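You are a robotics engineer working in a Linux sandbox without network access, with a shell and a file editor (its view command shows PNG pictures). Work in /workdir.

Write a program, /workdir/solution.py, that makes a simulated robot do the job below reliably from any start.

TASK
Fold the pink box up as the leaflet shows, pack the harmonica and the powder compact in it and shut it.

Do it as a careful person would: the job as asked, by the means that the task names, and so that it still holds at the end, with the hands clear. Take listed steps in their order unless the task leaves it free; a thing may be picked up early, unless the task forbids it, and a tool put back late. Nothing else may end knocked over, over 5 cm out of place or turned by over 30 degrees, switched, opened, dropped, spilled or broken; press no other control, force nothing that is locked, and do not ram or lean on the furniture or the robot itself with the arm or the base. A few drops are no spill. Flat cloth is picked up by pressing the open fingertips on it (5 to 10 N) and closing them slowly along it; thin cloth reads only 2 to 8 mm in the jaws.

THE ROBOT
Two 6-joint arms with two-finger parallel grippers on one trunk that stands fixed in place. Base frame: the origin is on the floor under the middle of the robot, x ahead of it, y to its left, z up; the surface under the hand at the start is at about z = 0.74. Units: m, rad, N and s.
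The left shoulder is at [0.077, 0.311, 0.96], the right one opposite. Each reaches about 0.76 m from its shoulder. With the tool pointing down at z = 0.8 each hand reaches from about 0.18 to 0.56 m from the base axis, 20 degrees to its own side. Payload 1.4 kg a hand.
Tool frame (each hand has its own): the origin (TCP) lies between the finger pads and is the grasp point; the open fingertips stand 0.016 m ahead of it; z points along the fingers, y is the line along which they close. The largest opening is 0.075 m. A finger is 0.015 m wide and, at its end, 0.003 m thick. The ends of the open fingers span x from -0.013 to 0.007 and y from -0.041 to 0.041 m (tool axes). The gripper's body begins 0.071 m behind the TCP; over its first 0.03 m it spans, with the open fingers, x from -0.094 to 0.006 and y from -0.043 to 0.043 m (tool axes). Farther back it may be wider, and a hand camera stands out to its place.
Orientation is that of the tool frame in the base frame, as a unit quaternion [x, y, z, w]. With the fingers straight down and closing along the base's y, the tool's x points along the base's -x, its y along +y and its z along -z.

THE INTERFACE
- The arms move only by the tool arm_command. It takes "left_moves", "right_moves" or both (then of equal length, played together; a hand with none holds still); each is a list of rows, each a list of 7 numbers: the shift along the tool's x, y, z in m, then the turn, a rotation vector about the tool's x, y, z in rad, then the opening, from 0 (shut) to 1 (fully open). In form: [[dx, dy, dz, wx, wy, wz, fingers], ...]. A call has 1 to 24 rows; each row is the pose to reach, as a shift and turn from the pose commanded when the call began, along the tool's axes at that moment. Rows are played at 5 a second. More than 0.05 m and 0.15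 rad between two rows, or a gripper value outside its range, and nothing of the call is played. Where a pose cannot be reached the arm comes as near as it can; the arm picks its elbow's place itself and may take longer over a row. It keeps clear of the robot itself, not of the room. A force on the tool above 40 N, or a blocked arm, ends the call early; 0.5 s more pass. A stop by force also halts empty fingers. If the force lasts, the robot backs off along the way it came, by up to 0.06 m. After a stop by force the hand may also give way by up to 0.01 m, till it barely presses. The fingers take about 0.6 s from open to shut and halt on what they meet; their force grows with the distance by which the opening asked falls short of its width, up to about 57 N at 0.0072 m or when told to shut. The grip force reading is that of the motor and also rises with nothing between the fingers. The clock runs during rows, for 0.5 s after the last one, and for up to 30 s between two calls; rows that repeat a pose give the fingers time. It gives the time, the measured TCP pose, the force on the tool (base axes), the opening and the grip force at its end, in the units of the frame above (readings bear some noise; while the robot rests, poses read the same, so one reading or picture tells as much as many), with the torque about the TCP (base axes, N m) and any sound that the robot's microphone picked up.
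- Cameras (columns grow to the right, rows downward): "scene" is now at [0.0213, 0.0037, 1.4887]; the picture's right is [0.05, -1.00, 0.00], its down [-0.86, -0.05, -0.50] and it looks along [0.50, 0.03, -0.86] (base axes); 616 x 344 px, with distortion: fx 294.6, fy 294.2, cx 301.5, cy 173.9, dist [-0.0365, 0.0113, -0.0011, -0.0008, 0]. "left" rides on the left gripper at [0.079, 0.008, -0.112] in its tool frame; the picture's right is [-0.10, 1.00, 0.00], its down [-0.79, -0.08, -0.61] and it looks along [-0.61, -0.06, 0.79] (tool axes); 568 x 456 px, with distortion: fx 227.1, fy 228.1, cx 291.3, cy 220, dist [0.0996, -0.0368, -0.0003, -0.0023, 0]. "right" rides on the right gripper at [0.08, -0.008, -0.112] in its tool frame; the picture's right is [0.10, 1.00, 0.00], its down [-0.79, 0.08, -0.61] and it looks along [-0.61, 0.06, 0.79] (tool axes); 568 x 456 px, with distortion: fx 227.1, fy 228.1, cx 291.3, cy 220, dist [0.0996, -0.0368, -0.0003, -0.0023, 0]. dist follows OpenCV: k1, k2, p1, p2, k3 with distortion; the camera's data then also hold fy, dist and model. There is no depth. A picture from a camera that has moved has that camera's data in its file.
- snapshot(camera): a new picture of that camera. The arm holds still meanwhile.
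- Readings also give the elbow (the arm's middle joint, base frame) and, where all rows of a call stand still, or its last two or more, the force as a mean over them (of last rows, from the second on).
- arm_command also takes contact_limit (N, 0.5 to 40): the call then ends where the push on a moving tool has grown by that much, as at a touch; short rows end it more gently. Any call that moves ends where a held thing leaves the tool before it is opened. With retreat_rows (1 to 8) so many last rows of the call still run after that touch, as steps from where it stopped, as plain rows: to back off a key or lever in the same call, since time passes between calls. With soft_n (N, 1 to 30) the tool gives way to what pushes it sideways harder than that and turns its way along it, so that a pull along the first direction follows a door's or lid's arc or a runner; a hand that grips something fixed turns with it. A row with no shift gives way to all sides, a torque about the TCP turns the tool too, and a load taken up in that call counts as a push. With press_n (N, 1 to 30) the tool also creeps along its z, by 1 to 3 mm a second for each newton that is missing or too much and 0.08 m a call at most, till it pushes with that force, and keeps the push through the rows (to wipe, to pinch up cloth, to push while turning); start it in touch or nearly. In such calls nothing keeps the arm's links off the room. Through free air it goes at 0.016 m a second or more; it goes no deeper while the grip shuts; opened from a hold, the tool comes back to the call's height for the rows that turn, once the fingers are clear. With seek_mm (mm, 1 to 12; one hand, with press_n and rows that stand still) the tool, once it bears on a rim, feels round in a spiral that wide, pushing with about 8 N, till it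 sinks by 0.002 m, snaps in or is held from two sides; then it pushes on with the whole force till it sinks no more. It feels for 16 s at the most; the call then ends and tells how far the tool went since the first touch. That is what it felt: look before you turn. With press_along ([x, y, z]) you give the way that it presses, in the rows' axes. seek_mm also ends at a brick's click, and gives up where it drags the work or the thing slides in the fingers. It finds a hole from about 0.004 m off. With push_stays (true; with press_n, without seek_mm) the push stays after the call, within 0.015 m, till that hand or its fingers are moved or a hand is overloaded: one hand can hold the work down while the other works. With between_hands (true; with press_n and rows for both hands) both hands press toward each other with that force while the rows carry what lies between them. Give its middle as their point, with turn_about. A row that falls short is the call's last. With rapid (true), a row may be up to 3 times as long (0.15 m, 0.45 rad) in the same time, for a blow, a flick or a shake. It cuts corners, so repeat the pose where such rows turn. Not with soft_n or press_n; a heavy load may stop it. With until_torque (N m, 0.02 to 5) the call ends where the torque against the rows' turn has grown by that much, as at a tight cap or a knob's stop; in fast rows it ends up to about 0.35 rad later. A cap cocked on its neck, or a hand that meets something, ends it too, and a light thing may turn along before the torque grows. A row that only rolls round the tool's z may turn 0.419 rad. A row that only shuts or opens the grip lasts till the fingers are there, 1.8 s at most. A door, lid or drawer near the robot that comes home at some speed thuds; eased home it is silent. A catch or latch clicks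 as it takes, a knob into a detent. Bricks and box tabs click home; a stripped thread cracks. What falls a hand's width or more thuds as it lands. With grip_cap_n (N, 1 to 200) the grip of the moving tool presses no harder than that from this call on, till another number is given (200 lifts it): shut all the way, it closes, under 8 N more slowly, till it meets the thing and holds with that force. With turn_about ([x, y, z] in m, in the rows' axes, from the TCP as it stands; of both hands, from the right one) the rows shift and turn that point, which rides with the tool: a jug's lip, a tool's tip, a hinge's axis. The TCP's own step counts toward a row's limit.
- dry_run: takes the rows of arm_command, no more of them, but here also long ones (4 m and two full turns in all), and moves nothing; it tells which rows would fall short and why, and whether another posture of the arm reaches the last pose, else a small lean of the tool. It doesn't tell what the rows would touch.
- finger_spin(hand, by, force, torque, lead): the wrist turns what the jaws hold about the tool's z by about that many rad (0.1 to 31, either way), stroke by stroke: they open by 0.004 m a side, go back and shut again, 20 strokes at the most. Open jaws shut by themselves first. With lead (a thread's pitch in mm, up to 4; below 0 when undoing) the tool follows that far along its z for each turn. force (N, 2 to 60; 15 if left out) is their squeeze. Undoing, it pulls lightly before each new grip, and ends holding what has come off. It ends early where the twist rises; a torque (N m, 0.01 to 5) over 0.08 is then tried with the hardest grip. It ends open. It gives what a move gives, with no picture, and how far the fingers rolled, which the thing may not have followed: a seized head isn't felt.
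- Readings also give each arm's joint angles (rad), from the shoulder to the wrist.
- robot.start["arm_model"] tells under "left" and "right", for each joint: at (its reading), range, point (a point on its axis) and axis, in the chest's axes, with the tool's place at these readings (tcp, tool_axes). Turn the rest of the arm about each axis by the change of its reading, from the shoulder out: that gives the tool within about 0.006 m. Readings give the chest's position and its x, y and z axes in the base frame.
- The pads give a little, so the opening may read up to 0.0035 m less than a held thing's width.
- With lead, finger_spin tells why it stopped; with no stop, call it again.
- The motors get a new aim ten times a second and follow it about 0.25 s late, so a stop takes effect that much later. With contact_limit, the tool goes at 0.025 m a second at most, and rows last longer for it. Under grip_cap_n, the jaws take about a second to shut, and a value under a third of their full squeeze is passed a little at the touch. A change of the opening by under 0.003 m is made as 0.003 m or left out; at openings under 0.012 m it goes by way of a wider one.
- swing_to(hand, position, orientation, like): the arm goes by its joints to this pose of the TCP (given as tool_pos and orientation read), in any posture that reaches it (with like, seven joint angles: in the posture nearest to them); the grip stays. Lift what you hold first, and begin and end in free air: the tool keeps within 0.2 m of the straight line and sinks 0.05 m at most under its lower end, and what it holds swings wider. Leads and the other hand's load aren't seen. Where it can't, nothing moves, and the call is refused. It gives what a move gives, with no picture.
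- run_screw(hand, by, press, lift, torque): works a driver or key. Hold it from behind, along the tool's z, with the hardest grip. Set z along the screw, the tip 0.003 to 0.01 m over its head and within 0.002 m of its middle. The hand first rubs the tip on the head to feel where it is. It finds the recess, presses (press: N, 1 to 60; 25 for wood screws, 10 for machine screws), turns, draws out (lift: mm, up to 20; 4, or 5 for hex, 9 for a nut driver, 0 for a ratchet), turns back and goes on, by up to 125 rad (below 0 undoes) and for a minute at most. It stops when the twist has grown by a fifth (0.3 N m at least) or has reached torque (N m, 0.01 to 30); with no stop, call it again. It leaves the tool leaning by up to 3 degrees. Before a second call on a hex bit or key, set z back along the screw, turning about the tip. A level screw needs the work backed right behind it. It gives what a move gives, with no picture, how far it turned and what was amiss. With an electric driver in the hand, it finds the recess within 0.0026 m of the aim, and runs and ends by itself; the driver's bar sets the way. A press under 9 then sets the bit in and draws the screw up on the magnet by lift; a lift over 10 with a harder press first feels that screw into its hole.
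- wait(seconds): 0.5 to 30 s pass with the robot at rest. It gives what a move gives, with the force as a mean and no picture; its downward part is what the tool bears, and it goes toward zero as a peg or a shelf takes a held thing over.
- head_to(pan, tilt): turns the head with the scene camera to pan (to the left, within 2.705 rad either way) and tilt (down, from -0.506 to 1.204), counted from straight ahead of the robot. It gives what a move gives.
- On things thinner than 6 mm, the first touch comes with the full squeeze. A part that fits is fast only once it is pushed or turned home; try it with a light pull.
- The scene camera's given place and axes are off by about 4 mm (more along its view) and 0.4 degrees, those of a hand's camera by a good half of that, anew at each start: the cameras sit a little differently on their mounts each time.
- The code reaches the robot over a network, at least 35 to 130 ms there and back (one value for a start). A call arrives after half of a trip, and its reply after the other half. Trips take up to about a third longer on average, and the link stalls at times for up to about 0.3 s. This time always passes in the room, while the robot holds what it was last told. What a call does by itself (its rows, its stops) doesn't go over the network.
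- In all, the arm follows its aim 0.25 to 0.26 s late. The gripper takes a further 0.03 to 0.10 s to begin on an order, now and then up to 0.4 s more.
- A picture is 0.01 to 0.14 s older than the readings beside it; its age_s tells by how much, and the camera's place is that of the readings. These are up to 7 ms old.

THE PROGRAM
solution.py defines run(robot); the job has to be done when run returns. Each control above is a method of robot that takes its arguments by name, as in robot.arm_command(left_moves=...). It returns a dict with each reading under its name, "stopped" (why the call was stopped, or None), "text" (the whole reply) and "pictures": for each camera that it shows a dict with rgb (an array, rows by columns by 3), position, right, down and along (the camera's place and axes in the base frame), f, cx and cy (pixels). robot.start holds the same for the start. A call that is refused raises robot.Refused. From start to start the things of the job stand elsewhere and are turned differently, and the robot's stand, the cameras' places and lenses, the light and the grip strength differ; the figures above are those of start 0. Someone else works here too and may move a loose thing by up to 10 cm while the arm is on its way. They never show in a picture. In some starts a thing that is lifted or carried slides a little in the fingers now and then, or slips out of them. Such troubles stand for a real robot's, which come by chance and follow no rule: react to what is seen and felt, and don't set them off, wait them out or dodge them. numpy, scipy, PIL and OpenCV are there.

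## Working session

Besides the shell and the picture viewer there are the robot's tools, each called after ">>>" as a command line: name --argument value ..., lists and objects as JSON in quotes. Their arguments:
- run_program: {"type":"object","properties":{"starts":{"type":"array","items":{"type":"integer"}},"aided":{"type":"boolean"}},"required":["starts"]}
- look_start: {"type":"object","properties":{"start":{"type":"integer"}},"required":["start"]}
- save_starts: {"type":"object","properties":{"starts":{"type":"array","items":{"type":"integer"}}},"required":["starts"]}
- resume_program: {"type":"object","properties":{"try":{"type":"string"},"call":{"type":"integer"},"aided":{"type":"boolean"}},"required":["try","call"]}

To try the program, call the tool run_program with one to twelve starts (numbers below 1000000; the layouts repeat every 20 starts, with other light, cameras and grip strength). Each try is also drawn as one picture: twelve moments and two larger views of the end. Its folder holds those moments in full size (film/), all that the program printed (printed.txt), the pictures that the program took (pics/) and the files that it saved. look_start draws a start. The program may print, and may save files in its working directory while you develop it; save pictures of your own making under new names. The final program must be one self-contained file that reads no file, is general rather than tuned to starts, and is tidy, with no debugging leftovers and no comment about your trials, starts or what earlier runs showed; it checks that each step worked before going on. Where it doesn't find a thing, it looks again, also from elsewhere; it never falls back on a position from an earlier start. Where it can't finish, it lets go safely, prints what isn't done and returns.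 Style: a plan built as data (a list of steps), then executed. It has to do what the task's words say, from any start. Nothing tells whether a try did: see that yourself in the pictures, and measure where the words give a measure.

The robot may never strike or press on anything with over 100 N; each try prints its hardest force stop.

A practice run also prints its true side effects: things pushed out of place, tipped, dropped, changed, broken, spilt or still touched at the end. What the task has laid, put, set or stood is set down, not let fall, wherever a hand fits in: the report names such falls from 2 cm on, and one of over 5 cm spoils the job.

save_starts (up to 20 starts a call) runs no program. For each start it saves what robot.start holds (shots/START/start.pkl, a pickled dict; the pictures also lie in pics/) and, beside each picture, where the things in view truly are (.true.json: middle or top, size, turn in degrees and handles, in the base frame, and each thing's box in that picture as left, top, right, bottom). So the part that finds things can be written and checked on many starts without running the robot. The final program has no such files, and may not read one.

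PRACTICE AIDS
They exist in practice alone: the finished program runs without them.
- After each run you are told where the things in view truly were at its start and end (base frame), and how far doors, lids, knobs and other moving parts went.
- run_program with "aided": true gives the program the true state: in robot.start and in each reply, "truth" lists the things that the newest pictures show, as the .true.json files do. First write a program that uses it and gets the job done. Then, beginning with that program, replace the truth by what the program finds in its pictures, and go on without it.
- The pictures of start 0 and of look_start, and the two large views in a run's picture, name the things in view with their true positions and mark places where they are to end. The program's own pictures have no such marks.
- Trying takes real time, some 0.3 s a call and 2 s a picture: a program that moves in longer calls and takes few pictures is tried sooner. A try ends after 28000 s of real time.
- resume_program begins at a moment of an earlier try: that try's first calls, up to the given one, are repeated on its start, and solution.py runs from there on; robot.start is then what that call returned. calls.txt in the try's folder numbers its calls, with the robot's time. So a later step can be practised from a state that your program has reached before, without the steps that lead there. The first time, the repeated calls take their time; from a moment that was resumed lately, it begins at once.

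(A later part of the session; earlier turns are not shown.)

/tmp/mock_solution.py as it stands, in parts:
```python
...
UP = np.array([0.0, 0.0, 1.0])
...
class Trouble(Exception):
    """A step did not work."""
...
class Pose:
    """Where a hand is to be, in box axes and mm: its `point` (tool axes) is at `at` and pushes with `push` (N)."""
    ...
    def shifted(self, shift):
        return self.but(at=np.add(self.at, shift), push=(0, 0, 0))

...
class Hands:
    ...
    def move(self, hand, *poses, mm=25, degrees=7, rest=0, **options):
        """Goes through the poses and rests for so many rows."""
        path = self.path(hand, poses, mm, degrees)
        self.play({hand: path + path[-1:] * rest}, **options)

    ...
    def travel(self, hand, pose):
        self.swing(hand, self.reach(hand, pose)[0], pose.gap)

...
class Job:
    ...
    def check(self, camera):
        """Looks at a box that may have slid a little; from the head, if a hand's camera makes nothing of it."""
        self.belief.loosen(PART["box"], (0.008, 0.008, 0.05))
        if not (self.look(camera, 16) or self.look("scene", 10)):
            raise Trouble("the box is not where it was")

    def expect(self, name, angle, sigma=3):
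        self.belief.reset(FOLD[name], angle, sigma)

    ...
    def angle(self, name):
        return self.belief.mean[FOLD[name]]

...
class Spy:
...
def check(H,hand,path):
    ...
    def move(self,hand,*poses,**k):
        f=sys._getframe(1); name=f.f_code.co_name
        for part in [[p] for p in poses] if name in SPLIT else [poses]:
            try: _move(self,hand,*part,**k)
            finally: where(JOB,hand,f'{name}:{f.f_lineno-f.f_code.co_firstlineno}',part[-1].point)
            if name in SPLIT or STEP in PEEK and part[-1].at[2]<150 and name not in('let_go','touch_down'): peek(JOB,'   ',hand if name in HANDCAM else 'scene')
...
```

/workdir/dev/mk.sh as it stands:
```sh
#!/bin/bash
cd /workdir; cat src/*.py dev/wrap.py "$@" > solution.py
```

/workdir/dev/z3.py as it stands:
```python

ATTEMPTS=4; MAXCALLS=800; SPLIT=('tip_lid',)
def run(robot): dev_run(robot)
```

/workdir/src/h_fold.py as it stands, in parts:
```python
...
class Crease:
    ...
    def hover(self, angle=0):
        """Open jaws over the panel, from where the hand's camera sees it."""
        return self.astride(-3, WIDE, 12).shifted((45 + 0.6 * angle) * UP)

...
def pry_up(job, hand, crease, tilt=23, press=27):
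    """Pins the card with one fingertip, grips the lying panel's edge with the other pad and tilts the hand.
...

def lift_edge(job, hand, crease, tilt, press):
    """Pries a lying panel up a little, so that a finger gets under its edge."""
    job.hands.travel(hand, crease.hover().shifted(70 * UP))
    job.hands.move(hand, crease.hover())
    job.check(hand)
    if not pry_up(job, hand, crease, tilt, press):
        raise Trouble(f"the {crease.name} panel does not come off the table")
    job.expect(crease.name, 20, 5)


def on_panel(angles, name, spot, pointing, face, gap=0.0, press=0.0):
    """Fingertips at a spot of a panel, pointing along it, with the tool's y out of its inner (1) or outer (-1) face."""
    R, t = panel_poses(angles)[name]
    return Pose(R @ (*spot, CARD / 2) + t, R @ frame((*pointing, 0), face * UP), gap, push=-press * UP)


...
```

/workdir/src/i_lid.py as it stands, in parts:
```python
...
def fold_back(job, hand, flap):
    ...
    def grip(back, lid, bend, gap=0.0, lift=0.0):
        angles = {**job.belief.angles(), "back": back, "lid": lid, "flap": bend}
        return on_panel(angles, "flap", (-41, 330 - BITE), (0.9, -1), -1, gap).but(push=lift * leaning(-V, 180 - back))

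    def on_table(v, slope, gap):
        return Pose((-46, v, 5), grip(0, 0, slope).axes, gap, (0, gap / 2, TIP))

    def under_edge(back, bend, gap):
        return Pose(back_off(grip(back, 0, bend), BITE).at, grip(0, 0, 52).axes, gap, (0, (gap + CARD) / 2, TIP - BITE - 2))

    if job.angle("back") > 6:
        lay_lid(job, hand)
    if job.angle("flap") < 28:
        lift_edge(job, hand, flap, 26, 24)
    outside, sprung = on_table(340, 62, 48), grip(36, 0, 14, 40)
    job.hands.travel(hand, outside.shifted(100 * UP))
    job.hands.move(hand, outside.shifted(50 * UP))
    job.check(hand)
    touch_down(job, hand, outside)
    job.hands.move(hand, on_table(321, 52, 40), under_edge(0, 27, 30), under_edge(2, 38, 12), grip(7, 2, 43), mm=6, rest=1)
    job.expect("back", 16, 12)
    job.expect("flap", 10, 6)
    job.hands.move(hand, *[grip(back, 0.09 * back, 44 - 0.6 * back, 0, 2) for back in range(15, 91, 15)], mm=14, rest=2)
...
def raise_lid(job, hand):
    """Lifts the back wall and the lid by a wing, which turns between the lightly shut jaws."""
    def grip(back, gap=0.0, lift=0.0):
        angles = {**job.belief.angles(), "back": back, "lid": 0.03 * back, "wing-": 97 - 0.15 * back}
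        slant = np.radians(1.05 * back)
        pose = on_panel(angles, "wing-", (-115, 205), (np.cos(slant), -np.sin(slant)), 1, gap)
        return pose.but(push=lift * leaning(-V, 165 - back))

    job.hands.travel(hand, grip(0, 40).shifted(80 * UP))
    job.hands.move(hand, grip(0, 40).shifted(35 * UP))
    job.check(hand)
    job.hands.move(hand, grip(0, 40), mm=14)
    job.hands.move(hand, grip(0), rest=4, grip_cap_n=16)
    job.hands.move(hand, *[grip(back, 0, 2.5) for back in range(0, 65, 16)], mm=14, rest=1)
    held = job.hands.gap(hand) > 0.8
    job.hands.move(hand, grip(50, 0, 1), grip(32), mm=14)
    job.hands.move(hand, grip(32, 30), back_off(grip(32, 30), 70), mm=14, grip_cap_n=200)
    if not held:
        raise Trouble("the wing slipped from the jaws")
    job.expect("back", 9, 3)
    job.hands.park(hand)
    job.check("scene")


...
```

```bash
cd /workdir; sed -n '/== 17/,/== 23/p' runs/126_start716/log.txt | grep -v "let_go\|touch_down\|pry_up" | sed -E 's/err\[[^]]*\]//; s/inner=[0-9/]* *//; s/rim=[0-9/]* *//' | cut -c1-140
```

```text
== 17 fold the back wall up @245 t=420.7
#247 hold_front:4 r at [ 27 -31  84] off [-3  2 -4] o [0 1 0] F [0 0 2] gap 50.3 g0
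#248 r(90, 119) box(367,75,6)  
#249 hold_front:6 r at [ 28 -31  30] off [-2  2  2] o [0 0 0] F [-3 -3  1] gap 50.3 g0
#250 hold_front:7 r at [ 28 -32  29] off [-2  1  1] o [0 0 0] F [-2 -2  1] gap 8.6 g58
#251 slide_held:3 r at [ 27 -94  30] off [1 4 1] o [0 0 0] F [5 3 0] gap 8.6 g58
#252 s(240, 292) box(377,22,-4) 
#253 hold_front:12 r at [ 27 -37  26] off [-1  1 -3] o [0 0 0] F [ 3  5 15] gap 8.6 g58
#255 lift_edge:3 l at [-41 269  47] off [-1  2 -1] o [0 0 0] F [1 0 3] gap 74.9 g0
#256 l(139, 199) box(377,22,-5,tilt1) 
#271 fold_back:18 l at [-47 337  53] off [-1 -3 -2] o [0 0 0] F [0 0 3] gap 47.6 g0
#272 l(133, 122) box(377,20,-5)  flap=18/18
#275 fold_back:21 l at [-38 298  66] off [ 3 -2  5] o [-1 -1  0] F [ 1 -1 -2] gap 2.0 g58
#277 fold_back:24 l at [-37  57 240] off [ 4 -1  0] o [-1  0  1] F [ 1  3 -3] gap 2.0 g58
#279 fold_back:26 l at [-75 289 180] off [0 0 2] o [1 0 0] F [ 0 -3 -2] gap 40.2 g0
    likeliest_fold 32
#282 s(200, 302) box(375,17,-4)  flap=6/7 back=32/32
== 18 lay the lid down to crease it @282 t=483.1
#284 lay_lid:4 l at [-19 201  17] off [ 1  1 -1] o [0 0 0] F [0 1 2] gap 0.0 g44
#285 lay_lid:5 l at [-21 201   3] off [-1  1  0] o [0 0 0] F [-2  1 11] gap 0.0 g44
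#286 lay_lid:6 l at [-40 267  84] off [0 0 0] o [0 0 0] F [ 1 -1 -2] gap 74.9 g0
#287 l(145, 218) box(375,17,-5)  back=2/2
    evidence 1.0
== 19 fold the near wing @287 t=491.9
#289 fold_lying:4 l at [-65 227  49] off [0 1 1] o [0 0 0] F [0 0 3] gap 74.9 g0
#290 l(88, 137) box(375,17,-5) 
#304 l(108, 148) box(375,16,-5)  w-=18/14 back=0/2
#307 pinch_up:5 l at [-45 225  43] off [ 3 -1 -1] o [ 0 -1  0] F [-3 -2  6] gap 2.0 g54
#308 press_flat:8 l at [-49 225  30] off [ 5 -1 -2] o [ 0 -2  0] F [-6 -1  8] gap 2.0 g54
#309 press_flat:8 l at [-28 224  12] off [ 21  -2 -16] o [-1 -5  0] F [1 0 3] gap 14.0 g1
#310 press_flat:8 l at [-35 223  10] off [ 8 -3 -8] o [-1 -2  0] F [1 0 5] gap 26.5 g0
#311 press_flat:8 l at [-37 222   6] off [ 2 -4  0] o [-2  0  0] F [ 2 -1 16] gap 26.5 g0
#312 press_flat:10 l at [-82 227  39] off [2 1 0] o [0 0 0] F [ 3  0 -2] gap 26.5 g0
#313 press_flat:11 l at [-64 226 107] off [1 0 0] o [0 0 0] F [ 5 -1  1] gap 74.5 g0
#314 l(84, 160) box(377,14,-6)  w-=98/98
    evidence 1.0
== 20 fold the far wing @314 t=535.4
#316 fold_lying:4 l at [ 65 227  47] off [ 0  1 -1] o [0 0 0] F [-4  0  3] gap 74.5 g0
#317 l(121, 155) box(377,14,-6)  w-=98/104
#343 l(118, 163) box(376,12,-5)  w+=17/13 w-=98/104
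#347 pinch_up:5 l at [ 44 225  43] off [-5 -1 -1] o [-1  1  0] F [0 0 7] gap 2.3 g15
#348 press_flat:8 l at [ 45 224  27] off [-9 -2 -4] o [-1  1  0] F [ 0  0 12] gap 2.7 g15
#349 press_flat:8 l at [ 26 225  10] off [-23  -1 -17] o [0 6 0] F [1 0 6] gap 14.0 g0
#350 press_flat:8 l at [ 33 224   8] off [-10  -2 -10] o [0 2 0] F [1 0 7] gap 26.5 g0
#351 press_flat:8 l at [ 34 225   5] off [-5 -1 -1] o [0 1 0] F [-1 -1 20] gap 26.9 g0
#352 press_flat:10 l at [ 84 225  38] off [ 0 -1 -1] o [0 0 0] F [-4  1  2] gap 26.5 g0
#353 press_flat:11 l at [ 63 225 105] off [-2 -1 -1] o [0 0 0] F [-9  1 -1] gap 74.9 g0
#354 l(144, 176) box(373,10,-4)  w+=99/98 w-=98/104
    evidence 1.0
== 21 fold the flap @354 t=600.9
#356 fold_lying:4 l at [-39 267  53] off [1 0 1] o [0 0 0] F [-3  0  2] gap 74.9 g0
#357 l(77, 159) box(374,10,-4)  w-=98/104
#371 l(71, 147) box(374,9,-4)  flap=13/13 w-=98/104
#375 pinch_up:5 l at [-38 244  44] off [ 2 -3  2] o [0 0 0] F [-1  0 10] gap 2.0 g58
#376 press_flat:8 l at [-38 250  33] off [ 2 -4  3] o [0 0 0] F [-2  1  8] gap 2.0 g58
#377 press_flat:8 l at [-39 251  28] off [ 1 -2 -2] o [-1  0  0] F [ 2 -2  1] gap 14.0 g1
#378 press_flat:10 l at [-43 300  32] off [-3  0 -1] o [0 0 0] F [-1  0  1] gap 28.5 g0
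#379 press_flat:11 l at [-40 267  93] off [0 0 0] o [0 0 0] F [-1 -2 -2] gap 74.9 g0
#380 l(111, 164) box(374,8,-4)  flap=74/75 w-=98/104
    evidence 0.97
== 22 raise the back wall and the lid again @380 t=642.2
#382 raise_lid:9 l at [-75 205  74] off [-3  0 -1] o [0 0 0] F [-3  1  1] gap 40.2 g0
#383 l(95, 139) box(374,8,-4)  w-=98/104
#384 raise_lid:11 l at [-74 206  39] off [-2  1  0] o [0 0 0] F [0 0 2] gap 40.2 g0
#385 raise_lid:12 l at [-75 206  37] off [-2  1 -3] o [1 0 0] F [0 1 0] gap 2.3 g30
#386 raise_lid:13 l at [-78 100 129] off [ 1  4 -4] o [1 0 0] F [-2  4 -3] gap 2.7 g17
#387 raise_lid:15 l at [-74 151 101] off [  2 -13  -2] o [-3  0  0] F [-3 -1  2] gap 2.7 g17
#388 raise_lid:16 l at [-74 165 172] off [-1  0  0] o [0 0 0] F [ 0 -1 -2] gap 29.6 g0
#390 s(179, 238) box(374,8,-4)  back=16/11 w-=92/104
== 23 pack the harmonica @390 t=665.4
```

```bash
cd /workdir; python - <<'E'
import re
p='src/i_lid.py'; s=open(p).read()
s=s.replace("return Pose((-46, v, 5), grip(0, 0, slope).axes","return Pose((-46, v, 12), grip(0, 0, slope).axes")
s=s.replace('''    if job.angle("flap") < 28:
        lift_edge(job, hand, flap, 26, 24)
    outside, sprung = on_table(340, 62, 48)''','''    lift_edge(job, hand, flap, 26, 24)
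    outside, sprung = on_table(340, 62, 48)''')
s=s.replace("on_table(","over_table(")
s=s.replace('job.expect("back", 9, 3)','job.expect("back", 9, 5)')
open(p,'w').write(s)
p='src/h_fold.py'; s=open(p).read()
old=s[s.index("def lift_edge"):s.index("def on_panel")]
new='''def lift_edge(job, hand, crease, tilt, press):
    """Pries a panel up a little, if it lies too flat for a finger to get under its edge."""
    job.hands.travel(hand, crease.hover().shifted(70 * UP))
    job.hands.move(hand, crease.hover(job.angle(crease.name)))
    job.check(hand)
    if job.angle(crease.name) < 18:
        if not pry_up(job, hand, crease, tilt, press):
            raise Trouble(f"the {crease.name} panel does not come off the table")
        job.expect(crease.name, 20, 5)


'''
s=s.replace(old,new); open(p,'w').write(s)
E
grep "== 1[89]\|== 20" runs/126_start702/log.txt runs/126_start709/log.txt runs/126_start717/log.txt; sed -n '/== 8 /,/== 9 /p' runs/126_start717/log.txt | grep -v let_go | sed -E 's/err\[[^]]*\]//' | cut -c1-130; sed -n '/== 8 /,/== 9 /p' runs/126_start706/log.txt | grep -v let_go | sed -E 's/err\[[^]]*\]//' | cut -c1-130 | head -24
```

```text
runs/126_start702/log.txt:== 18 lay the lid down to crease it @297 t=525.5
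runs/126_start702/log.txt:== 19 fold the near wing @302 t=535.0
runs/126_start702/log.txt:== 20 fold the far wing @365 t=642.7
runs/126_start709/log.txt:== 18 lay the lid down to crease it @366 t=624.7
runs/126_start709/log.txt:== 19 fold the near wing @371 t=634.0
runs/126_start709/log.txt:== 20 fold the far wing @436 t=739.8
runs/126_start717/log.txt:== 18 lay the lid down to crease it @379 t=618.9
runs/126_start717/log.txt:== 19 fold the near wing @384 t=628.0
runs/126_start717/log.txt:== 20 fold the far wing @433 t=709.4
== 8 lift the inner wall's edge @119 t=184.9
#121 lift_edge:3 r at [ -20 -129   48] off [0 1 0] o [0 0 0] F [-2  0  4] gap 74.7 g0
#122 r(181, 199) box(368,1,24) 
#123 touch_down:2 r at [ -22 -128   15] off [-2  1  0] o [0 0 0] F [1 1 1] gap 74.7 g0
#124 touch_down:4 r at [ -21 -130    2] off [-1 -1 -1] o [-1  0  0] F [-4  4 22] gap 74.4 g0
#125 pry_up:10 r at [ -20 -133    2] off [ 0 -3 -1] o [-1  0  0] F [ 2  0 20] gap 68.1 g14
  #126 STOP stopped in row 8 (right hand): the force on the tool passed its limit at 40 N (the readings are from after the stop); 
  #127 swing_to right [ 1.  0. -1.]
#127 pry_up:15 r at [ -23 -139    5] off [0 0 0] o [0 0 0] F [ 4  2 -1] gap 57.9 g0
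PRINT Trouble while trying to lift the inner wall's edge: the right arm's move ended early: stopped in row 8 (right hand): the for
  #131 swing_to left [ 0. -0.  0.]
  #132 swing_to right [0. 0. 0.]
#133 s(321, 382) box(369,0,24) 
    likeliest_fold 2
#135 lift_edge:3 r at [ -21 -128   49] off [-1  2  1] o [0 0 0] F [-2  1  2] gap 74.7 g0
#136 r(182, 219) box(369,0,24)  inner=8/8
#137 touch_down:2 r at [ -22 -129   15] off [-2  1  0] o [0 0 0] F [-2  1  1] gap 74.7 g0
#138 touch_down:4 r at [ -21 -132    2] off [-1 -2 -1] o [-1  0  0] F [ 2  0 22] gap 74.4 g0
#139 pry_up:10 r at [ -20 -132    2] off [ 0 -3 -1] o [-1  0  0] F [ 1  0 20] gap 66.0 g15
#140 pry_up:15 r at [ -20 -134    0] off [ 0 -2 -3] o [ 0  0 -1] F [-4 -3 23] gap 56.4 g13
#141 pry_up:17 r at [ -20 -144    7] off [  0 -11   4] o [-3  0  0] F [ 2 -1 12] gap 74.1 g0
#142 pry_up:18 r at [ -20 -129   15] off [0 1 0] o [0 0 0] F [ 4  1 -2] gap 75.0 g0
#143 touch_down:2 r at [ -20 -129   14] off [ 0  0 -1] o [0 0 0] F [-7  1  2] gap 75.0 g0
#144 touch_down:4 r at [ -21 -131    1] off [-1 -2 -2] o [-2  0  0] F [ 0  3 21] gap 74.7 g0
#145 pry_up:10 r at [ -20 -131    2] off [ 0 -2 -1] o [-1  0  0] F [-1  0 20] gap 63.3 g14
#146 pry_up:15 r at [ -18 -135   -1] off [ 2 -3 -4] o [ 0 -1 -1] F [-3 -4 21] gap 50.1 g16
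#147 pry_up:17 r at [ -18 -144    7] off [  2 -12   4] o [-3  0  0] F [ 0 -3 12] gap 73.8 g0
#148 pry_up:18 r at [ -20 -130   14] off [ 0  0 -1] o [0 0 0] F [ 0  1 -1] gap 74.7 g0
#149 pry_up:21 r at [ -21 -130   47] off [-1  0 -1] o [0 0 0] F [ 0  0 -2] gap 74.7 g0
== 9 fold the far front ear in @149 t=228.4
== 8 lift the inner wall's edge @160 t=267.3
#162 lift_edge:3 r at [ -19 -130   49] off [1 0 1] o [0 0 0] F [ 0 -1  2] gap 74.8 g0
#163 r(162, 214) box(368,-8,24) 
#164 touch_down:2 r at [ -20 -130   15] off [ 0 -1  0] o [0 0 0] F [-1  0  1] gap 74.8 g0
#165 touch_down:4 r at [ -21 -132    0] off [-1 -3 -3] o [-2  0  0] F [ 4  0 20] gap 74.6 g0
#166 pry_up:10 r at [ -21 -132    0] off [-1 -2 -3] o [-1  0  0] F [ 1 -1 19] gap 66.6 g15
  #167 STOP stopped in row 8 (right hand): the force on the tool passed its limit at 40 N (the readings are from after the stop); 
  #168 swing_to right [ 0. -0.  0.]
#168 pry_up:15 r at [ -22 -139    4] off [0 0 0] o [0 0 0] F [3 1 0] gap 58.0 g0
PRINT Trouble while trying to lift the inner wall's edge: the right arm's move ended early: stopped in row 8 (right hand): the for
  #172 swing_to left [ 0. -0.  0.]
  #173 swing_to right [ 0.  0. -0.]
#174 s(335, 384) box(368,-8,24) 
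    likeliest_fold 2
#176 lift_edge:3 r at [ -20 -129   48] off [0 1 0] o [0 0 0] F [ 1 -1  2] gap 74.8 g0
#177 r(195, 218) box(368,-8,24)  inner=4/6
#178 touch_down:2 r at [ -20 -129   15] off [0 1 0] o [0 0 0] F [0 0 2] gap 74.8 g0
#179 touch_down:4 r at [ -21 -132    0] off [-1 -3 -3] o [-2  0  0] F [ 2  1 21] gap 74.5 g0
#180 pry_up:10 r at [ -21 -134    0] off [-1 -4 -3] o [-1  0  0] F [-2  0 19] gap 66.2 g16
#181 pry_up:15 r at [ -21 -136   -3] off [-1 -4 -6] o [-1  0  0] F [-2 -3 21] gap 53.2 g15
#182 pry_up:17 r at [ -20 -145    5] off [  0 -12   2] o [-3  0  0] F [-4 -3 12] gap 74.2 g0
#183 pry_up:18 r at [ -20 -129   14] off [ 0  1 -1] o [0 0 0] F [ 7  2 -2] gap 75.0 g0
#184 touch_down:2 r at [ -19 -130   15] off [1 0 0] o [0 0 0] F [-1  1  1] gap 75.0 g0
#185 touch_down:4 r at [ -22 -131    0] off [-2 -1 -3] o [-2  0  0] F [-1  4 20] gap 74.5 g0
```

```bash
cd /workdir; printf '\nATTEMPTS=4; MAXCALLS=800; SPLIT=()\ndef run(robot): dev_run(robot)\n' > dev/z3.py; dev/mk.sh dev/z3.py; python -c "import ast;ast.parse(open('solution.py').read())"; sed -n '/^def fold_back/,/^def raise_lid/p' src/i_lid.py
```

```text
def fold_back(job, hand, flap):
    """Pinches the lifted edge of the flap and carries the lid up by it, till the back wall stands against the ears."""
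    def grip(back, lid, bend, gap=0.0, lift=0.0):
        angles = {**job.belief.angles(), "back": back, "lid": lid, "flap": bend}
        return on_panel(angles, "flap", (-41, 330 - BITE), (0.9, -1), -1, gap).but(push=lift * leaning(-V, 180 - back))

    def over_table(v, slope, gap):
        return Pose((-46, v, 12), grip(0, 0, slope).axes, gap, (0, gap / 2, TIP))

    def under_edge(back, bend, gap):
        return Pose(back_off(grip(back, 0, bend), BITE).at, grip(0, 0, 52).axes, gap, (0, (gap + CARD) / 2, TIP - BITE - 2))

    if job.angle("back") > 6:
        lay_lid(job, hand)
    lift_edge(job, hand, flap, 26, 24)
    outside, sprung = over_table(340, 62, 48), grip(36, 0, 14, 40)
    job.hands.travel(hand, outside.shifted(100 * UP))
    job.hands.move(hand, outside.shifted(50 * UP))
    job.check(hand)
    touch_down(job, hand, outside)
    job.hands.move(hand, over_table(321, 52, 40), under_edge(0, 27, 30), under_edge(2, 38, 12), grip(7, 2, 43), mm=6, rest=1)
    job.expect("back", 16, 12)
    job.expect("flap", 10, 6)
    job.hands.move(hand, *[grip(back, 0.09 * back, 44 - 0.6 * back, 0, 2) for back in range(15, 91, 15)], mm=14, rest=2)
    held = job.hands.gap(hand) > 0.8
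    job.hands.move(hand, grip(70, 3, 2, 0, 1), grip(50, 0, 10), sprung.but(gap=0), sprung, back_off(sprung, 50), mm=14)
    job.hands.park(hand)
    job.snap("scene")
    job.measure("back")
    job.check("scene")
    if not held or job.angle("back") < 12:
        raise Trouble("the flap slipped from the jaws")


def raise_lid(job, hand):
```

>>> run_program --starts '[700,702,703,705,706,707,709,711,715,716,717,718]' --aided true

```text
start 700: the program ran to its end; ended at 750 s after 447 calls; force stops 0; side effects: none; picture: runs/127_start700/film.png
truly, at the start (base frame, m): pink box middle [0.389, -0.023, 0.741], turned 36.0 degrees; harmonica middle [0.61, 0.224, 0.749], turned -73.0 degrees; pink box inside top [0.388, -0.022, 0.743], turned 36.0 degrees; powder compact middle [0.628, -0.155, 0.748], turned -79.0 degrees; cedar ring middle [0.385, 0.505, 0.79], turned -81.0 degrees; cedar block middle [0.345, -0.435, 0.779], turned -73.0 degrees; folded orange t-shirt middle [0.386, 0.51, 0.771], turned -89.0 degrees; brush middle [0.42, -0.435, 0.784], turned -88.0 degrees; folded red t-shirt middle [0.385, 0.502, 0.75], turned -91.0 degrees; folded grey shorts middle [0.386, -0.432, 0.763], turned -89.0 degrees; folded black shorts middle [0.373, -0.442, 0.747], turned -91.0 degrees; blue shorts middle [0.621, 0.48, 0.775], its own corners (two of the hem, then the upper outer ends) [[0.572, 0.496, 0.745], [0.614, 0.38, 0.745], [0.655, 0.428, 0.745], [0.652, 0.473, 0.745]], the middle of its top edge [0.715, 0.509, 0.749], 26% lying open; tub middle [0.617, 0.48, 0.777], turned -90.0 degrees; green t-shirt middle [0.62, -0.401, 0.776], its own corners (two of the hem, then the upper outer ends) [[0.541, -0.405, 0.745], [0.613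, -0.397, 0.745], [0.669, -0.499, 0.745], [0.565, -0.324, 0.745]], the middle of its top edge [0.704, -0.424, 0.749], 21% lying open; white tray middle [0.617, -0.41, 0.765], turned -90.0 degrees; pink box right lid wing middle [0.345, 0.206, 0.741], turned to 0.0 degrees (shut 90.0, open 0.0)
truly, at the end (base frame, m): pink box middle [0.372, -0.068, 0.741], turned -4.0 degrees; harmonica middle [0.368, -0.038, 0.752], turned -4.0 degrees; cedar block middle [0.345, -0.435, 0.779], turned -73.0 degrees; brush middle [0.42, -0.435, 0.784], turned -88.0 degrees; folded grey shorts middle [0.386, -0.432, 0.763], turned -89.0 degrees; cedar ring middle [0.385, 0.505, 0.79], turned -81.0 degrees; folded black shorts middle [0.373, -0.442, 0.747], turned -91.0 degrees; folded orange t-shirt middle [0.386, 0.51, 0.771], turned -89.0 degrees; folded red t-shirt middle [0.385, 0.502, 0.75], turned -91.0 degrees; pink box wall top middle [0.367, -0.141, 0.801], turned to 90.0 degrees (shut 90.0, open 0.0); pink box left front ear middle [0.315, -0.137, 0.771], turned to 89.6 degrees (shut 90.0, open 0.0); pink box front wall middle [0.366, -0.144, 0.771], turned to 89.5 degrees (shut 90.0, open 0.0); pink box inner wall middle [0.367, -0.137, 0.771], turned to 89.3 degrees (shut 90.0, open 0.0); pink box lid flap middle [0.367, -0.133, 0.775], turned to 87.6 degrees (shut 90.0, open 0.0); pink box lid middle [0.373, -0.06, 0.8], turned to 92.2 degrees (shut 90.0, open 0.0); pink box left lid wing middle [0.296, -0.058, 0.778], turned to 91.3 degrees (shut 90.0, open 0.0)
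truly, parts that move: pink box right lid wing turns from 90 (shut) to 0 (open) degrees: 0 at the start, 0 to 172 on the way, 96.7 at the end; pink box left front ear turns from 90 (shut) to 0 (open) degrees: -0 at the start, -31.6 to 161.9 on the way, 89.6 at the end; pink box left side turns from 90 (shut) to 0 (open) degrees: 0 at the start, 0 to 150.2 on the way, 89.7 at the end; pink box inner wall turns from 90 (shut) to 0 (open) degrees: -0 at the start, -0 to 107.4 on the way, 89.3 at the end; pink box lid flap turns from 90 (shut) to 0 (open) degrees: 0 at the start, -9 to 139.8 on the way, 87.6 at the end; pink box lid turns from 90 (shut) to 0 (open) degrees: -0 at the start, -8.7 to 93.8 on the way, 92.2 at the end; pink box right back ear turns from 90 (shut) to 0 (open) degrees: 0 at the start, -34.6 to 172.1 on the way, 89.5 at the end; pink box back wall turns from 90 (shut) to 0 (open) degrees: -0 at the start, -1.9 to 90.5 on the way, 87.9 at the end
#446 reached the end 446

start 702: the program ran to its end; ended at 829 s after 462 calls; force stops 0; side effects: none; picture: runs/127_start702/film.png
truly, at the start (base frame, m): pink box middle [0.351, 0.049, 0.741], turned 17.0 degrees; harmonica middle [0.492, 0.267, 0.749], turned 100.0 degrees; pink box inside top [0.35, 0.051, 0.743], turned 17.0 degrees; powder compact middle [0.555, -0.122, 0.748], turned -64.0 degrees; brush middle [0.32, -0.385, 0.784], turned -88.0 degrees; cedar block middle [0.245, -0.385, 0.779], turned -73.0 degrees; pink box right lid wing middle [0.382, 0.28, 0.741], turned to 0.0 degrees (shut 90.0, open 0.0); folded grey shorts middle [0.286, -0.382, 0.763], turned -89.0 degrees; pink box lid middle [0.289, 0.247, 0.741], turned to 0.0 degrees (shut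 90.0, open 0.0); folded black shorts middle [0.273, -0.392, 0.747], turned -91.0 degrees; pink box right back ear middle [0.426, 0.181, 0.741], turned to 0.0 degrees (shut 90.0, open 0.0); pink box back wall middle [0.319, 0.151, 0.741], turned to -0.0 degrees (shut 90.0, open 0.0); pink box lid flap middle [0.26, 0.339, 0.741], turned to 0.0 degrees (shut 90.0, open 0.0); pink box left lid wing middle [0.193, 0.221, 0.741], turned to 0.0 degrees (shut 90.0, open 0.0); pink box right side middle [0.457, 0.083, 0.741], turned to -0.0 degrees (shut 90.0, open 0.0); pink box left back ear middle [0.214, 0.114, 0.741], turned to 0.0 degrees (shut 90.0, open 0.0)
truly, at the end (base frame, m): pink box middle [0.378, -0.023, 0.741], turned -4.0 degrees; harmonica middle [0.377, 0.008, 0.752], turned 176.0 degrees; brush middle [0.32, -0.385, 0.784], turned -88.0 degrees; cedar block middle [0.245, -0.385, 0.779], turned -73.0 degrees; folded grey shorts middle [0.286, -0.382, 0.763], turned -89.0 degrees; folded black shorts middle [0.273, -0.392, 0.747], turned -91.0 degrees; cedar ring middle [0.285, 0.555, 0.79], turned -81.0 degrees; folded orange t-shirt middle [0.286, 0.56, 0.771], turned -89.0 degrees; green t-shirt middle [0.52, -0.351, 0.776], its own corners (two of the hem, then the upper outer ends) [[0.441, -0.355, 0.745], [0.513, -0.347, 0.745], [0.569, -0.449, 0.745], [0.465, -0.274, 0.745]], the middle of its top edge [0.604, -0.374, 0.749], 21% lying open; folded red t-shirt middle [0.285, 0.552, 0.75], turned -91.0 degrees; white tray middle [0.517, -0.36, 0.765], turned -90.0 degrees; pink box wall top middle [0.373, -0.097, 0.8], turned to 91.8 degrees (shut 90.0, open 0.0); pink box left front ear middle [0.321, -0.093, 0.771], turned to 89.6 degrees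 (shut 90.0, open 0.0); pink box front wall middle [0.373, -0.1, 0.771], turned to 89.5 degrees (shut 90.0, open 0.0); pink box inner wall middle [0.373, -0.093, 0.771], turned to 87.5 degrees (shut 90.0, open 0.0); pink box lid flap middle [0.373, -0.088, 0.774], turned to 87.3 degrees (shut 90.0, open 0.0)
truly, parts that move: pink box right lid wing turns from 90 (shut) to 0 (open) degrees: 0 at the start, 0 to 172 on the way, 98.3 at the end; pink box lid turns from 90 (shut) to 0 (open) degrees: 0 at the start, -6.7 to 94.2 on the way, 92.5 at the end; pink box right back ear turns from 90 (shut) to 0 (open) degrees: 0 at the start, -31 to 172 on the way, 89.5 at the end; pink box back wall turns from 90 (shut) to 0 (open) degrees: -0 at the start, -1 to 90.4 on the way, 87.9 at the end; pink box lid flap turns from 90 (shut) to 0 (open) degrees: 0 at the start, -7.7 to 141.1 on the way, 87.3 at the end; pink box left lid wing turns from 90 (shut) to 0 (open) degrees: 0 at the start, 0 to 172 on the way, 91.9 at the end; pink box right side turns from 90 (shut) to 0 (open) degrees: -0 at the start, -0 to 150 on the way, 89.7 at the end; pink box left back ear turns from 90 (shut) to 0 (open) degrees: 0 at the start, -37.7 to 172.1 on the way, 90.2 at the end
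#461 reached the end 461

start 703: the program ran to its end; ended at 870 s after 487 calls; force stops 0; side effects: none; picture: runs/127_start703/film.png
truly, at the start (base frame, m): pink box middle [0.347, -0.032, 0.741], turned -8.0 degrees; harmonica middle [0.588, 0.159, 0.749], turned -125.0 degrees; pink box inside top [0.347, -0.031, 0.743], turned -8.0 degrees; powder compact middle [0.582, -0.267, 0.748], turned -119.0 degrees; cedar ring middle [0.335, 0.405, 0.79], turned -81.0 degrees; folded orange t-shirt middle [0.336, 0.41, 0.771], turned -89.0 degrees; folded red t-shirt middle [0.335, 0.402, 0.75], turned -91.0 degrees; cedar block middle [0.295, -0.535, 0.779], turned -73.0 degrees; brush middle [0.37, -0.535, 0.784], turned -88.0 degrees; folded grey shorts middle [0.336, -0.532, 0.763], turned -89.0 degrees; folded black shorts middle [0.323, -0.542, 0.747], turned -91.0 degrees; pink box lid flap middle [0.389, 0.268, 0.741], turned to 0.0 degrees (shut 90.0, open 0.0); pink box left lid wing middle [0.278, 0.19, 0.741], turned to 0.0 degrees (shut 90.0, open 0.0); blue shorts middle [0.571, 0.38, 0.775], its own corners (two of the hem, then the upper outer ends) [[0.522, 0.396, 0.745], [0.564, 0.28, 0.745], [0.605, 0.328, 0.745], [0.602, 0.373, 0.745]], the middle of its top edge [0.665, 0.409, 0.749], 26% lying open; tub middle [0.567, 0.38, 0.777], turned -90.0 degrees; pink box lid middle [0.376, 0.173, 0.741], turned to 0.0 degrees (shut 90.0, open 0.0)
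truly, at the end (base frame, m): pink box middle [0.376, -0.138, 0.741], turned -3.0 degrees; harmonica middle [0.379, -0.112, 0.752], turned 176.0 degrees; pink box inside top [0.376, -0.137, 0.743], turned -3.0 degrees; powder compact middle [0.372, -0.165, 0.751], turned -51.0 degrees; cedar ring middle [0.335, 0.405, 0.79], turned -81.0 degrees; folded orange t-shirt middle [0.336, 0.41, 0.771], turned -89.0 degrees; folded red t-shirt middle [0.335, 0.402, 0.75], turned -91.0 degrees; pink box wall top middle [0.372, -0.212, 0.8], turned to 91.1 degrees (shut 90.0, open 0.0); pink box left front ear middle [0.32, -0.208, 0.771], turned to 89.6 degrees (shut 90.0, open 0.0); pink box front wall middle [0.371, -0.215, 0.771], turned to 89.5 degrees (shut 90.0, open 0.0); cedar block middle [0.295, -0.535, 0.779], turned -73.0 degrees; pink box lid flap middle [0.372, -0.203, 0.776], turned to 87.8 degrees (shut 90.0, open 0.0); pink box inner wall middle [0.372, -0.208, 0.771], turned to 88.2 degrees (shut 90.0, open 0.0); brush middle [0.37, -0.535, 0.784], turned -88.0 degrees; folded grey shorts middle [0.336, -0.532, 0.763], turned -89.0 degrees; folded black shorts middle [0.323, -0.542, 0.747], turned -91.0 degrees
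truly, parts that move: pink box lid flap turns from 90 (shut) to 0 (open) degrees: 0 at the start, -9 to 144.5 on the way, 87.8 at the end; pink box left lid wing turns from 90 (shut) to 0 (open) degrees: 0 at the start, 0 to 172 on the way, 91.7 at the end; pink box lid turns from 90 (shut) to 0 (open) degrees: 0 at the start, -8.4 to 92.4 on the way, 92 at the end; pink box inner wall turns from 90 (shut) to 0 (open) degrees: -0 at the start, -0 to 103.8 on the way, 88.2 at the end; pink box wall top turns from 90 (shut) to 0 (open) degrees: -0 at the start, -0.4 to 98 on the way, 91.1 at the end; pink box front wall turns from 90 (shut) to 0 (open) degrees: -0 at the start, -1 to 90.6 on the way, 89.5 at the end; pink box back wall turns from 90 (shut) to 0 (open) degrees: -0 at the start, -1.1 to 90.5 on the way, 87.9 at the end; pink box left back ear turns from 90 (shut) to 0 (open) degrees: 0 at the start, -35.8 to 172.1 on the way, 90.2 at the end
#486 reached the end 486

start 705: the program ran to its end; ended at 831 s after 480 calls; force stops 0; side effects: none; picture: runs/127_start705/film.png
truly, at the start (base frame, m): pink box middle [0.324, -0.017, 0.741], turned 27.0 degrees; harmonica middle [0.487, 0.274, 0.749], turned -79.0 degrees; pink box inside top [0.323, -0.015, 0.743], turned 27.0 degrees; powder compact middle [0.518, -0.156, 0.748], turned -71.0 degrees; cedar ring middle [0.285, 0.555, 0.79], turned -81.0 degrees; brush middle [0.32, -0.385, 0.784], turned -88.0 degrees; cedar block middle [0.245, -0.385, 0.779], turned -73.0 degrees; folded orange t-shirt middle [0.286, 0.56, 0.771], turned -89.0 degrees; folded grey shorts middle [0.286, -0.382, 0.763], turned -89.0 degrees; folded red t-shirt middle [0.285, 0.552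, 0.75], turned -91.0 degrees; folded black shorts middle [0.273, -0.392, 0.747], turned -91.0 degrees; pink box lid flap middle [0.186, 0.254, 0.741], turned to 0.0 degrees (shut 90.0, open 0.0); green t-shirt middle [0.52, -0.351, 0.776], its own corners (two of the hem, then the upper outer ends) [[0.441, -0.355, 0.745], [0.513, -0.347, 0.745], [0.569, -0.449, 0.745], [0.465, -0.274, 0.745]], the middle of its top edge [0.604, -0.374, 0.749], 21% lying open; blue shorts middle [0.521, 0.53, 0.775], its own corners (two of the hem, then the upper outer ends) [[0.472, 0.546, 0.745], [0.514, 0.43, 0.745], [0.555, 0.478, 0.745], [0.552, 0.523, 0.745]], the middle of its top edge [0.615, 0.559, 0.749], 26% lying open; tub middle [0.517, 0.53, 0.777], turned -90.0 degrees; white tray middle [0.517, -0.36, 0.765], turned -90.0 degrees
truly, at the end (base frame, m): pink box middle [0.371, -0.022, 0.741], turned -5.0 degrees; harmonica middle [0.366, 0.009, 0.752], turned -5.0 degrees; powder compact middle [0.365, -0.049, 0.751], turned 74.0 degrees; brush middle [0.32, -0.385, 0.784], turned -88.0 degrees; cedar block middle [0.245, -0.385, 0.779], turned -73.0 degrees; folded grey shorts middle [0.286, -0.382, 0.763], turned -89.0 degrees; folded black shorts middle [0.273, -0.392, 0.747], turned -91.0 degrees; cedar ring middle [0.285, 0.555, 0.79], turned -81.0 degrees; folded orange t-shirt middle [0.286, 0.56, 0.771], turned -89.0 degrees; folded red t-shirt middle [0.285, 0.552, 0.75], turned -91.0 degrees; green t-shirt middle [0.52, -0.351, 0.776], its own corners (two of the hem, then the upper outer ends) [[0.441, -0.355, 0.745], [0.513, -0.347, 0.745], [0.569, -0.449, 0.745], [0.465, -0.274, 0.745]], the middle of its top edge [0.604, -0.374, 0.749], 21% lying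 open; white tray middle [0.517, -0.36, 0.765], turned -90.0 degrees; pink box wall top middle [0.365, -0.095, 0.801], turned to 90.0 degrees (shut 90.0, open 0.0); pink box front wall middle [0.364, -0.098, 0.771], turned to 89.5 degrees (shut 90.0, open 0.0); pink box left front ear middle [0.313, -0.09, 0.771], turned to 89.6 degrees (shut 90.0, open 0.0); blue shorts middle [0.521, 0.53, 0.775], its own corners (two of the hem, then the upper outer ends) [[0.472, 0.546, 0.745], [0.514, 0.43, 0.745], [0.555, 0.478, 0.745], [0.552, 0.523, 0.745]], the middle of its top edge [0.615, 0.559, 0.749], 26% lying open
truly, parts that move: pink box lid flap turns from 90 (shut) to 0 (open) degrees: 0 at the start, -7.5 to 135.7 on the way, 87.2 at the end; pink box left front ear turns from 90 (shut) to 0 (open) degrees: -0 at the start, -32.2 to 161.9 on the way, 89.6 at the end; pink box inner wall turns from 90 (shut) to 0 (open) degrees: -0 at the start, -0 to 107.4 on the way, 89.3 at the end; pink box right lid wing turns from 90 (shut) to 0 (open) degrees: 0 at the start, 0 to 172 on the way, 97.3 at the end; pink box lid turns from 90 (shut) to 0 (open) degrees: -0 at the start, -6.9 to 93.3 on the way, 92.7 at the end; pink box back wall turns from 90 (shut) to 0 (open) degrees: -0 at the start, -1.8 to 90.4 on the way, 87.9 at the end; pink box right back ear turns from 90 (shut) to 0 (open) degrees: 0 at the start, -30.9 to 172.1 on the way, 89.5 at the end; pink box right side turns from 90 (shut) to 0 (open) degrees: -0 at the start, -0 to 150.1 on the way, 89.7 at the end
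#479 reached the end 479

start 706: the program ran to its end; ended at 896 s after 499 calls; force stops 0; side effects: none; picture: runs/127_start706/film.png
truly, at the start (base frame, m): pink box middle [0.325, -0.097, 0.741], turned 26.0 degrees; harmonica middle [0.525, 0.135, 0.749], turned 163.0 degrees; pink box inside top [0.324, -0.096, 0.743], turned 26.0 degrees; powder compact middle [0.547, -0.206, 0.748], turned -85.0 degrees; cedar ring middle [0.285, 0.455, 0.79], turned -81.0 degrees; folded orange t-shirt middle [0.286, 0.46, 0.771], turned -89.0 degrees; pink box left front ear middle [0.271, -0.239, 0.741], turned to -0.0 degrees (shut 90.0, open 0.0); folded red t-shirt middle [0.285, 0.452, 0.75], turned -91.0 degrees; pink box wall top middle [0.387, -0.222, 0.741], turned to -0.0 degrees (shut 90.0, open 0.0); pink box front wall middle [0.372, -0.192, 0.741], turned to -0.0 degrees (shut 90.0, open 0.0); pink box inner wall middle [0.402, -0.251, 0.741], turned to -0.0 degrees (shut 90.0, open 0.0); blue shorts middle [0.521, 0.43, 0.775], its own corners (two of the hem, then the upper outer ends) [[0.472, 0.446, 0.745], [0.514, 0.33, 0.745], [0.555, 0.378, 0.745], [0.552, 0.423, 0.745]], the middle of its top edge [0.615, 0.459, 0.749], 26% lying open; pink box left side middle [0.226, -0.147, 0.741], turned to -0.0 degrees (shut 90.0, open 0.0); tub middle [0.517, 0.43, 0.777], turned -90.0 degrees; pink box right front ear middle [0.47, -0.14, 0.741], turned to -0.0 degrees (shut 90.0, open 0.0); brush middle [0.32, -0.485, 0.784], turned -88.0 degrees
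truly, at the end (base frame, m): pink box middle [0.37, -0.102, 0.741], turned -3.0 degrees; harmonica middle [0.37, -0.073, 0.752], turned 176.0 degrees; pink box inside top [0.37, -0.101, 0.743], turned -3.0 degrees; powder compact middle [0.364, -0.13, 0.751], turned 101.0 degrees; cedar ring middle [0.285, 0.455, 0.79], turned -81.0 degrees; folded orange t-shirt middle [0.286, 0.46, 0.771], turned -89.0 degrees; brush middle [0.32, -0.485, 0.784], turned -88.0 degrees; cedar block middle [0.245, -0.485, 0.779], turned -73.0 degrees; folded grey shorts middle [0.286, -0.482, 0.763], turned -89.0 degrees; folded red t-shirt middle [0.285, 0.452, 0.75], turned -91.0 degrees; pink box wall top middle [0.366, -0.176, 0.801], turned to 90.2 degrees (shut 90.0, open 0.0); folded black shorts middle [0.273, -0.492, 0.747], turned -91.0 degrees; pink box left front ear middle [0.314, -0.172, 0.771], turned to 89.6 degrees (shut 90.0, open 0.0); pink box front wall middle [0.366, -0.179, 0.771], turned to 89.5 degrees (shut 90.0, open 0.0); pink box lid flap middle [0.366, -0.167, 0.775], turned to 87.6 degrees (shut 90.0, open 0.0); pink box inner wall middle [0.366, -0.172, 0.771], turned to 89.1 degrees (shut 90.0, open 0.0)
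truly, parts that move: pink box left front ear turns from 90 (shut) to 0 (open) degrees: -0 at the start, -34.7 to 161.8 on the way, 89.6 at the end; pink box wall top turns from 90 (shut) to 0 (open) degrees: -0 at the start, -0.4 to 97.4 on the way, 90.2 at the end; pink box front wall turns from 90 (shut) to 0 (open) degrees: -0 at the start, -0.8 to 90.6 on the way, 89.5 at the end; pink box inner wall turns from 90 (shut) to 0 (open) degrees: -0 at the start, -0 to 103.6 on the way, 89.1 at the end; pink box left side turns from 90 (shut) to 0 (open) degrees: -0 at the start, -0 to 151.1 on the way, 89.6 at the end; pink box right front ear turns from 90 (shut) to 0 (open) degrees: -0 at the start, -33.6 to 157.8 on the way, 89.9 at the end; pink box right back ear turns from 90 (shut) to 0 (open) degrees: 0 at the start, -33.9 to 172.1 on the way, 89.6 at the end; pink box back wall turns from 90 (shut) to 0 (open) degrees: -0 at the start, -2.1 to 90.4 on the way, 87.9 at the end
#498 reached the end 498

start 707: the program ran to its end; ended at 760 s after 443 calls; force stops 0; side effects: none; picture: runs/127_start707/film.png
truly, at the start (base frame, m): pink box middle [0.341, 0.164, 0.741], turned 8.0 degrees; harmonica middle [0.581, 0.31, 0.749], turned -76.0 degrees; pink box inside top [0.341, 0.165, 0.743], turned 8.0 degrees; powder compact middle [0.593, -0.073, 0.748], turned -75.0 degrees; cedar block middle [0.295, -0.335, 0.779], turned -73.0 degrees; brush middle [0.37, -0.335, 0.784], turned -88.0 degrees; folded grey shorts middle [0.336, -0.332, 0.763], turned -89.0 degrees; folded black shorts middle [0.323, -0.342, 0.747], turned -91.0 degrees; cedar ring middle [0.335, 0.605, 0.79], turned -81.0 degrees; folded orange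 t-shirt middle [0.336, 0.61, 0.771], turned -89.0 degrees; pink box lid flap middle [0.3, 0.465, 0.741], turned to 0.0 degrees (shut 90.0, open 0.0); folded red t-shirt middle [0.335, 0.602, 0.75], turned -91.0 degrees; pink box left lid wing middle [0.214, 0.359, 0.741], turned to 0.0 degrees (shut 90.0, open 0.0); pink box lid middle [0.313, 0.369, 0.741], turned to 0.0 degrees (shut 90.0, open 0.0); green t-shirt middle [0.57, -0.301, 0.776], its own corners (two of the hem, then the upper outer ends) [[0.491, -0.305, 0.745], [0.563, -0.297, 0.745], [0.619, -0.399, 0.745], [0.515, -0.224, 0.745]], the middle of its top edge [0.654, -0.324, 0.749], 21% lying open; white tray middle [0.567, -0.31, 0.765], turned -90.0 degrees
truly, at the end (base frame, m): pink box middle [0.368, 0.015, 0.741], turned -4.0 degrees; harmonica middle [0.367, 0.043, 0.752], turned -4.0 degrees; cedar block middle [0.295, -0.335, 0.779], turned -73.0 degrees; brush middle [0.37, -0.335, 0.784], turned -88.0 degrees; folded grey shorts middle [0.336, -0.332, 0.763], turned -89.0 degrees; folded black shorts middle [0.323, -0.342, 0.747], turned -91.0 degrees; cedar ring middle [0.335, 0.605, 0.79], turned -81.0 degrees; folded orange t-shirt middle [0.336, 0.61, 0.771], turned -89.0 degrees; folded red t-shirt middle [0.335, 0.602, 0.75], turned -91.0 degrees; green t-shirt middle [0.57, -0.301, 0.776], its own corners (two of the hem, then the upper outer ends) [[0.491, -0.305, 0.745], [0.563, -0.297, 0.745], [0.619, -0.399, 0.745], [0.515, -0.224, 0.745]], the middle of its top edge [0.654, -0.324, 0.749], 21% lying open; pink box left back ear middle [0.321, 0.091, 0.771], turned to 89.8 degrees (shut 90.0, open 0.0); pink box back wall middle [0.373, 0.093, 0.771], turned to 87.9 degrees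 (shut 90.0, open 0.0); pink box wall top middle [0.364, -0.058, 0.801], turned to 88.5 degrees (shut 90.0, open 0.0); white tray middle [0.567, -0.31, 0.765], turned -90.0 degrees; pink box front wall middle [0.364, -0.062, 0.771], turned to 89.5 degrees (shut 90.0, open 0.0); pink box left front ear middle [0.312, -0.055, 0.771], turned to 89.6 degrees (shut 90.0, open 0.0)
truly, parts that move: pink box lid flap turns from 90 (shut) to 0 (open) degrees: 0 at the start, -8.9 to 139.6 on the way, 87.7 at the end; pink box left lid wing turns from 90 (shut) to 0 (open) degrees: 0 at the start, 0 to 172 on the way, 92.4 at the end; pink box lid turns from 90 (shut) to 0 (open) degrees: 0 at the start, -9.5 to 92.2 on the way, 92.1 at the end; pink box back wall turns from 90 (shut) to 0 (open) degrees: -0 at the start, -3.8 to 90.5 on the way, 87.9 at the end; pink box right lid wing turns from 90 (shut) to 0 (open) degrees: 0 at the start, 0 to 172 on the way, 97.7 at the end; pink box left back ear turns from 90 (shut) to 0 (open) degrees: 0 at the start, -33.2 to 172.1 on the way, 89.8 at the end; pink box right back ear turns from 90 (shut) to 0 (open) degrees: 0 at the start, -34.5 to 172 on the way, 89.5 at the end; pink box front wall turns from 90 (shut) to 0 (open) degrees: -0 at the start, -0.2 to 90.9 on the way, 89.5 at the end
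#442 reached the end 442

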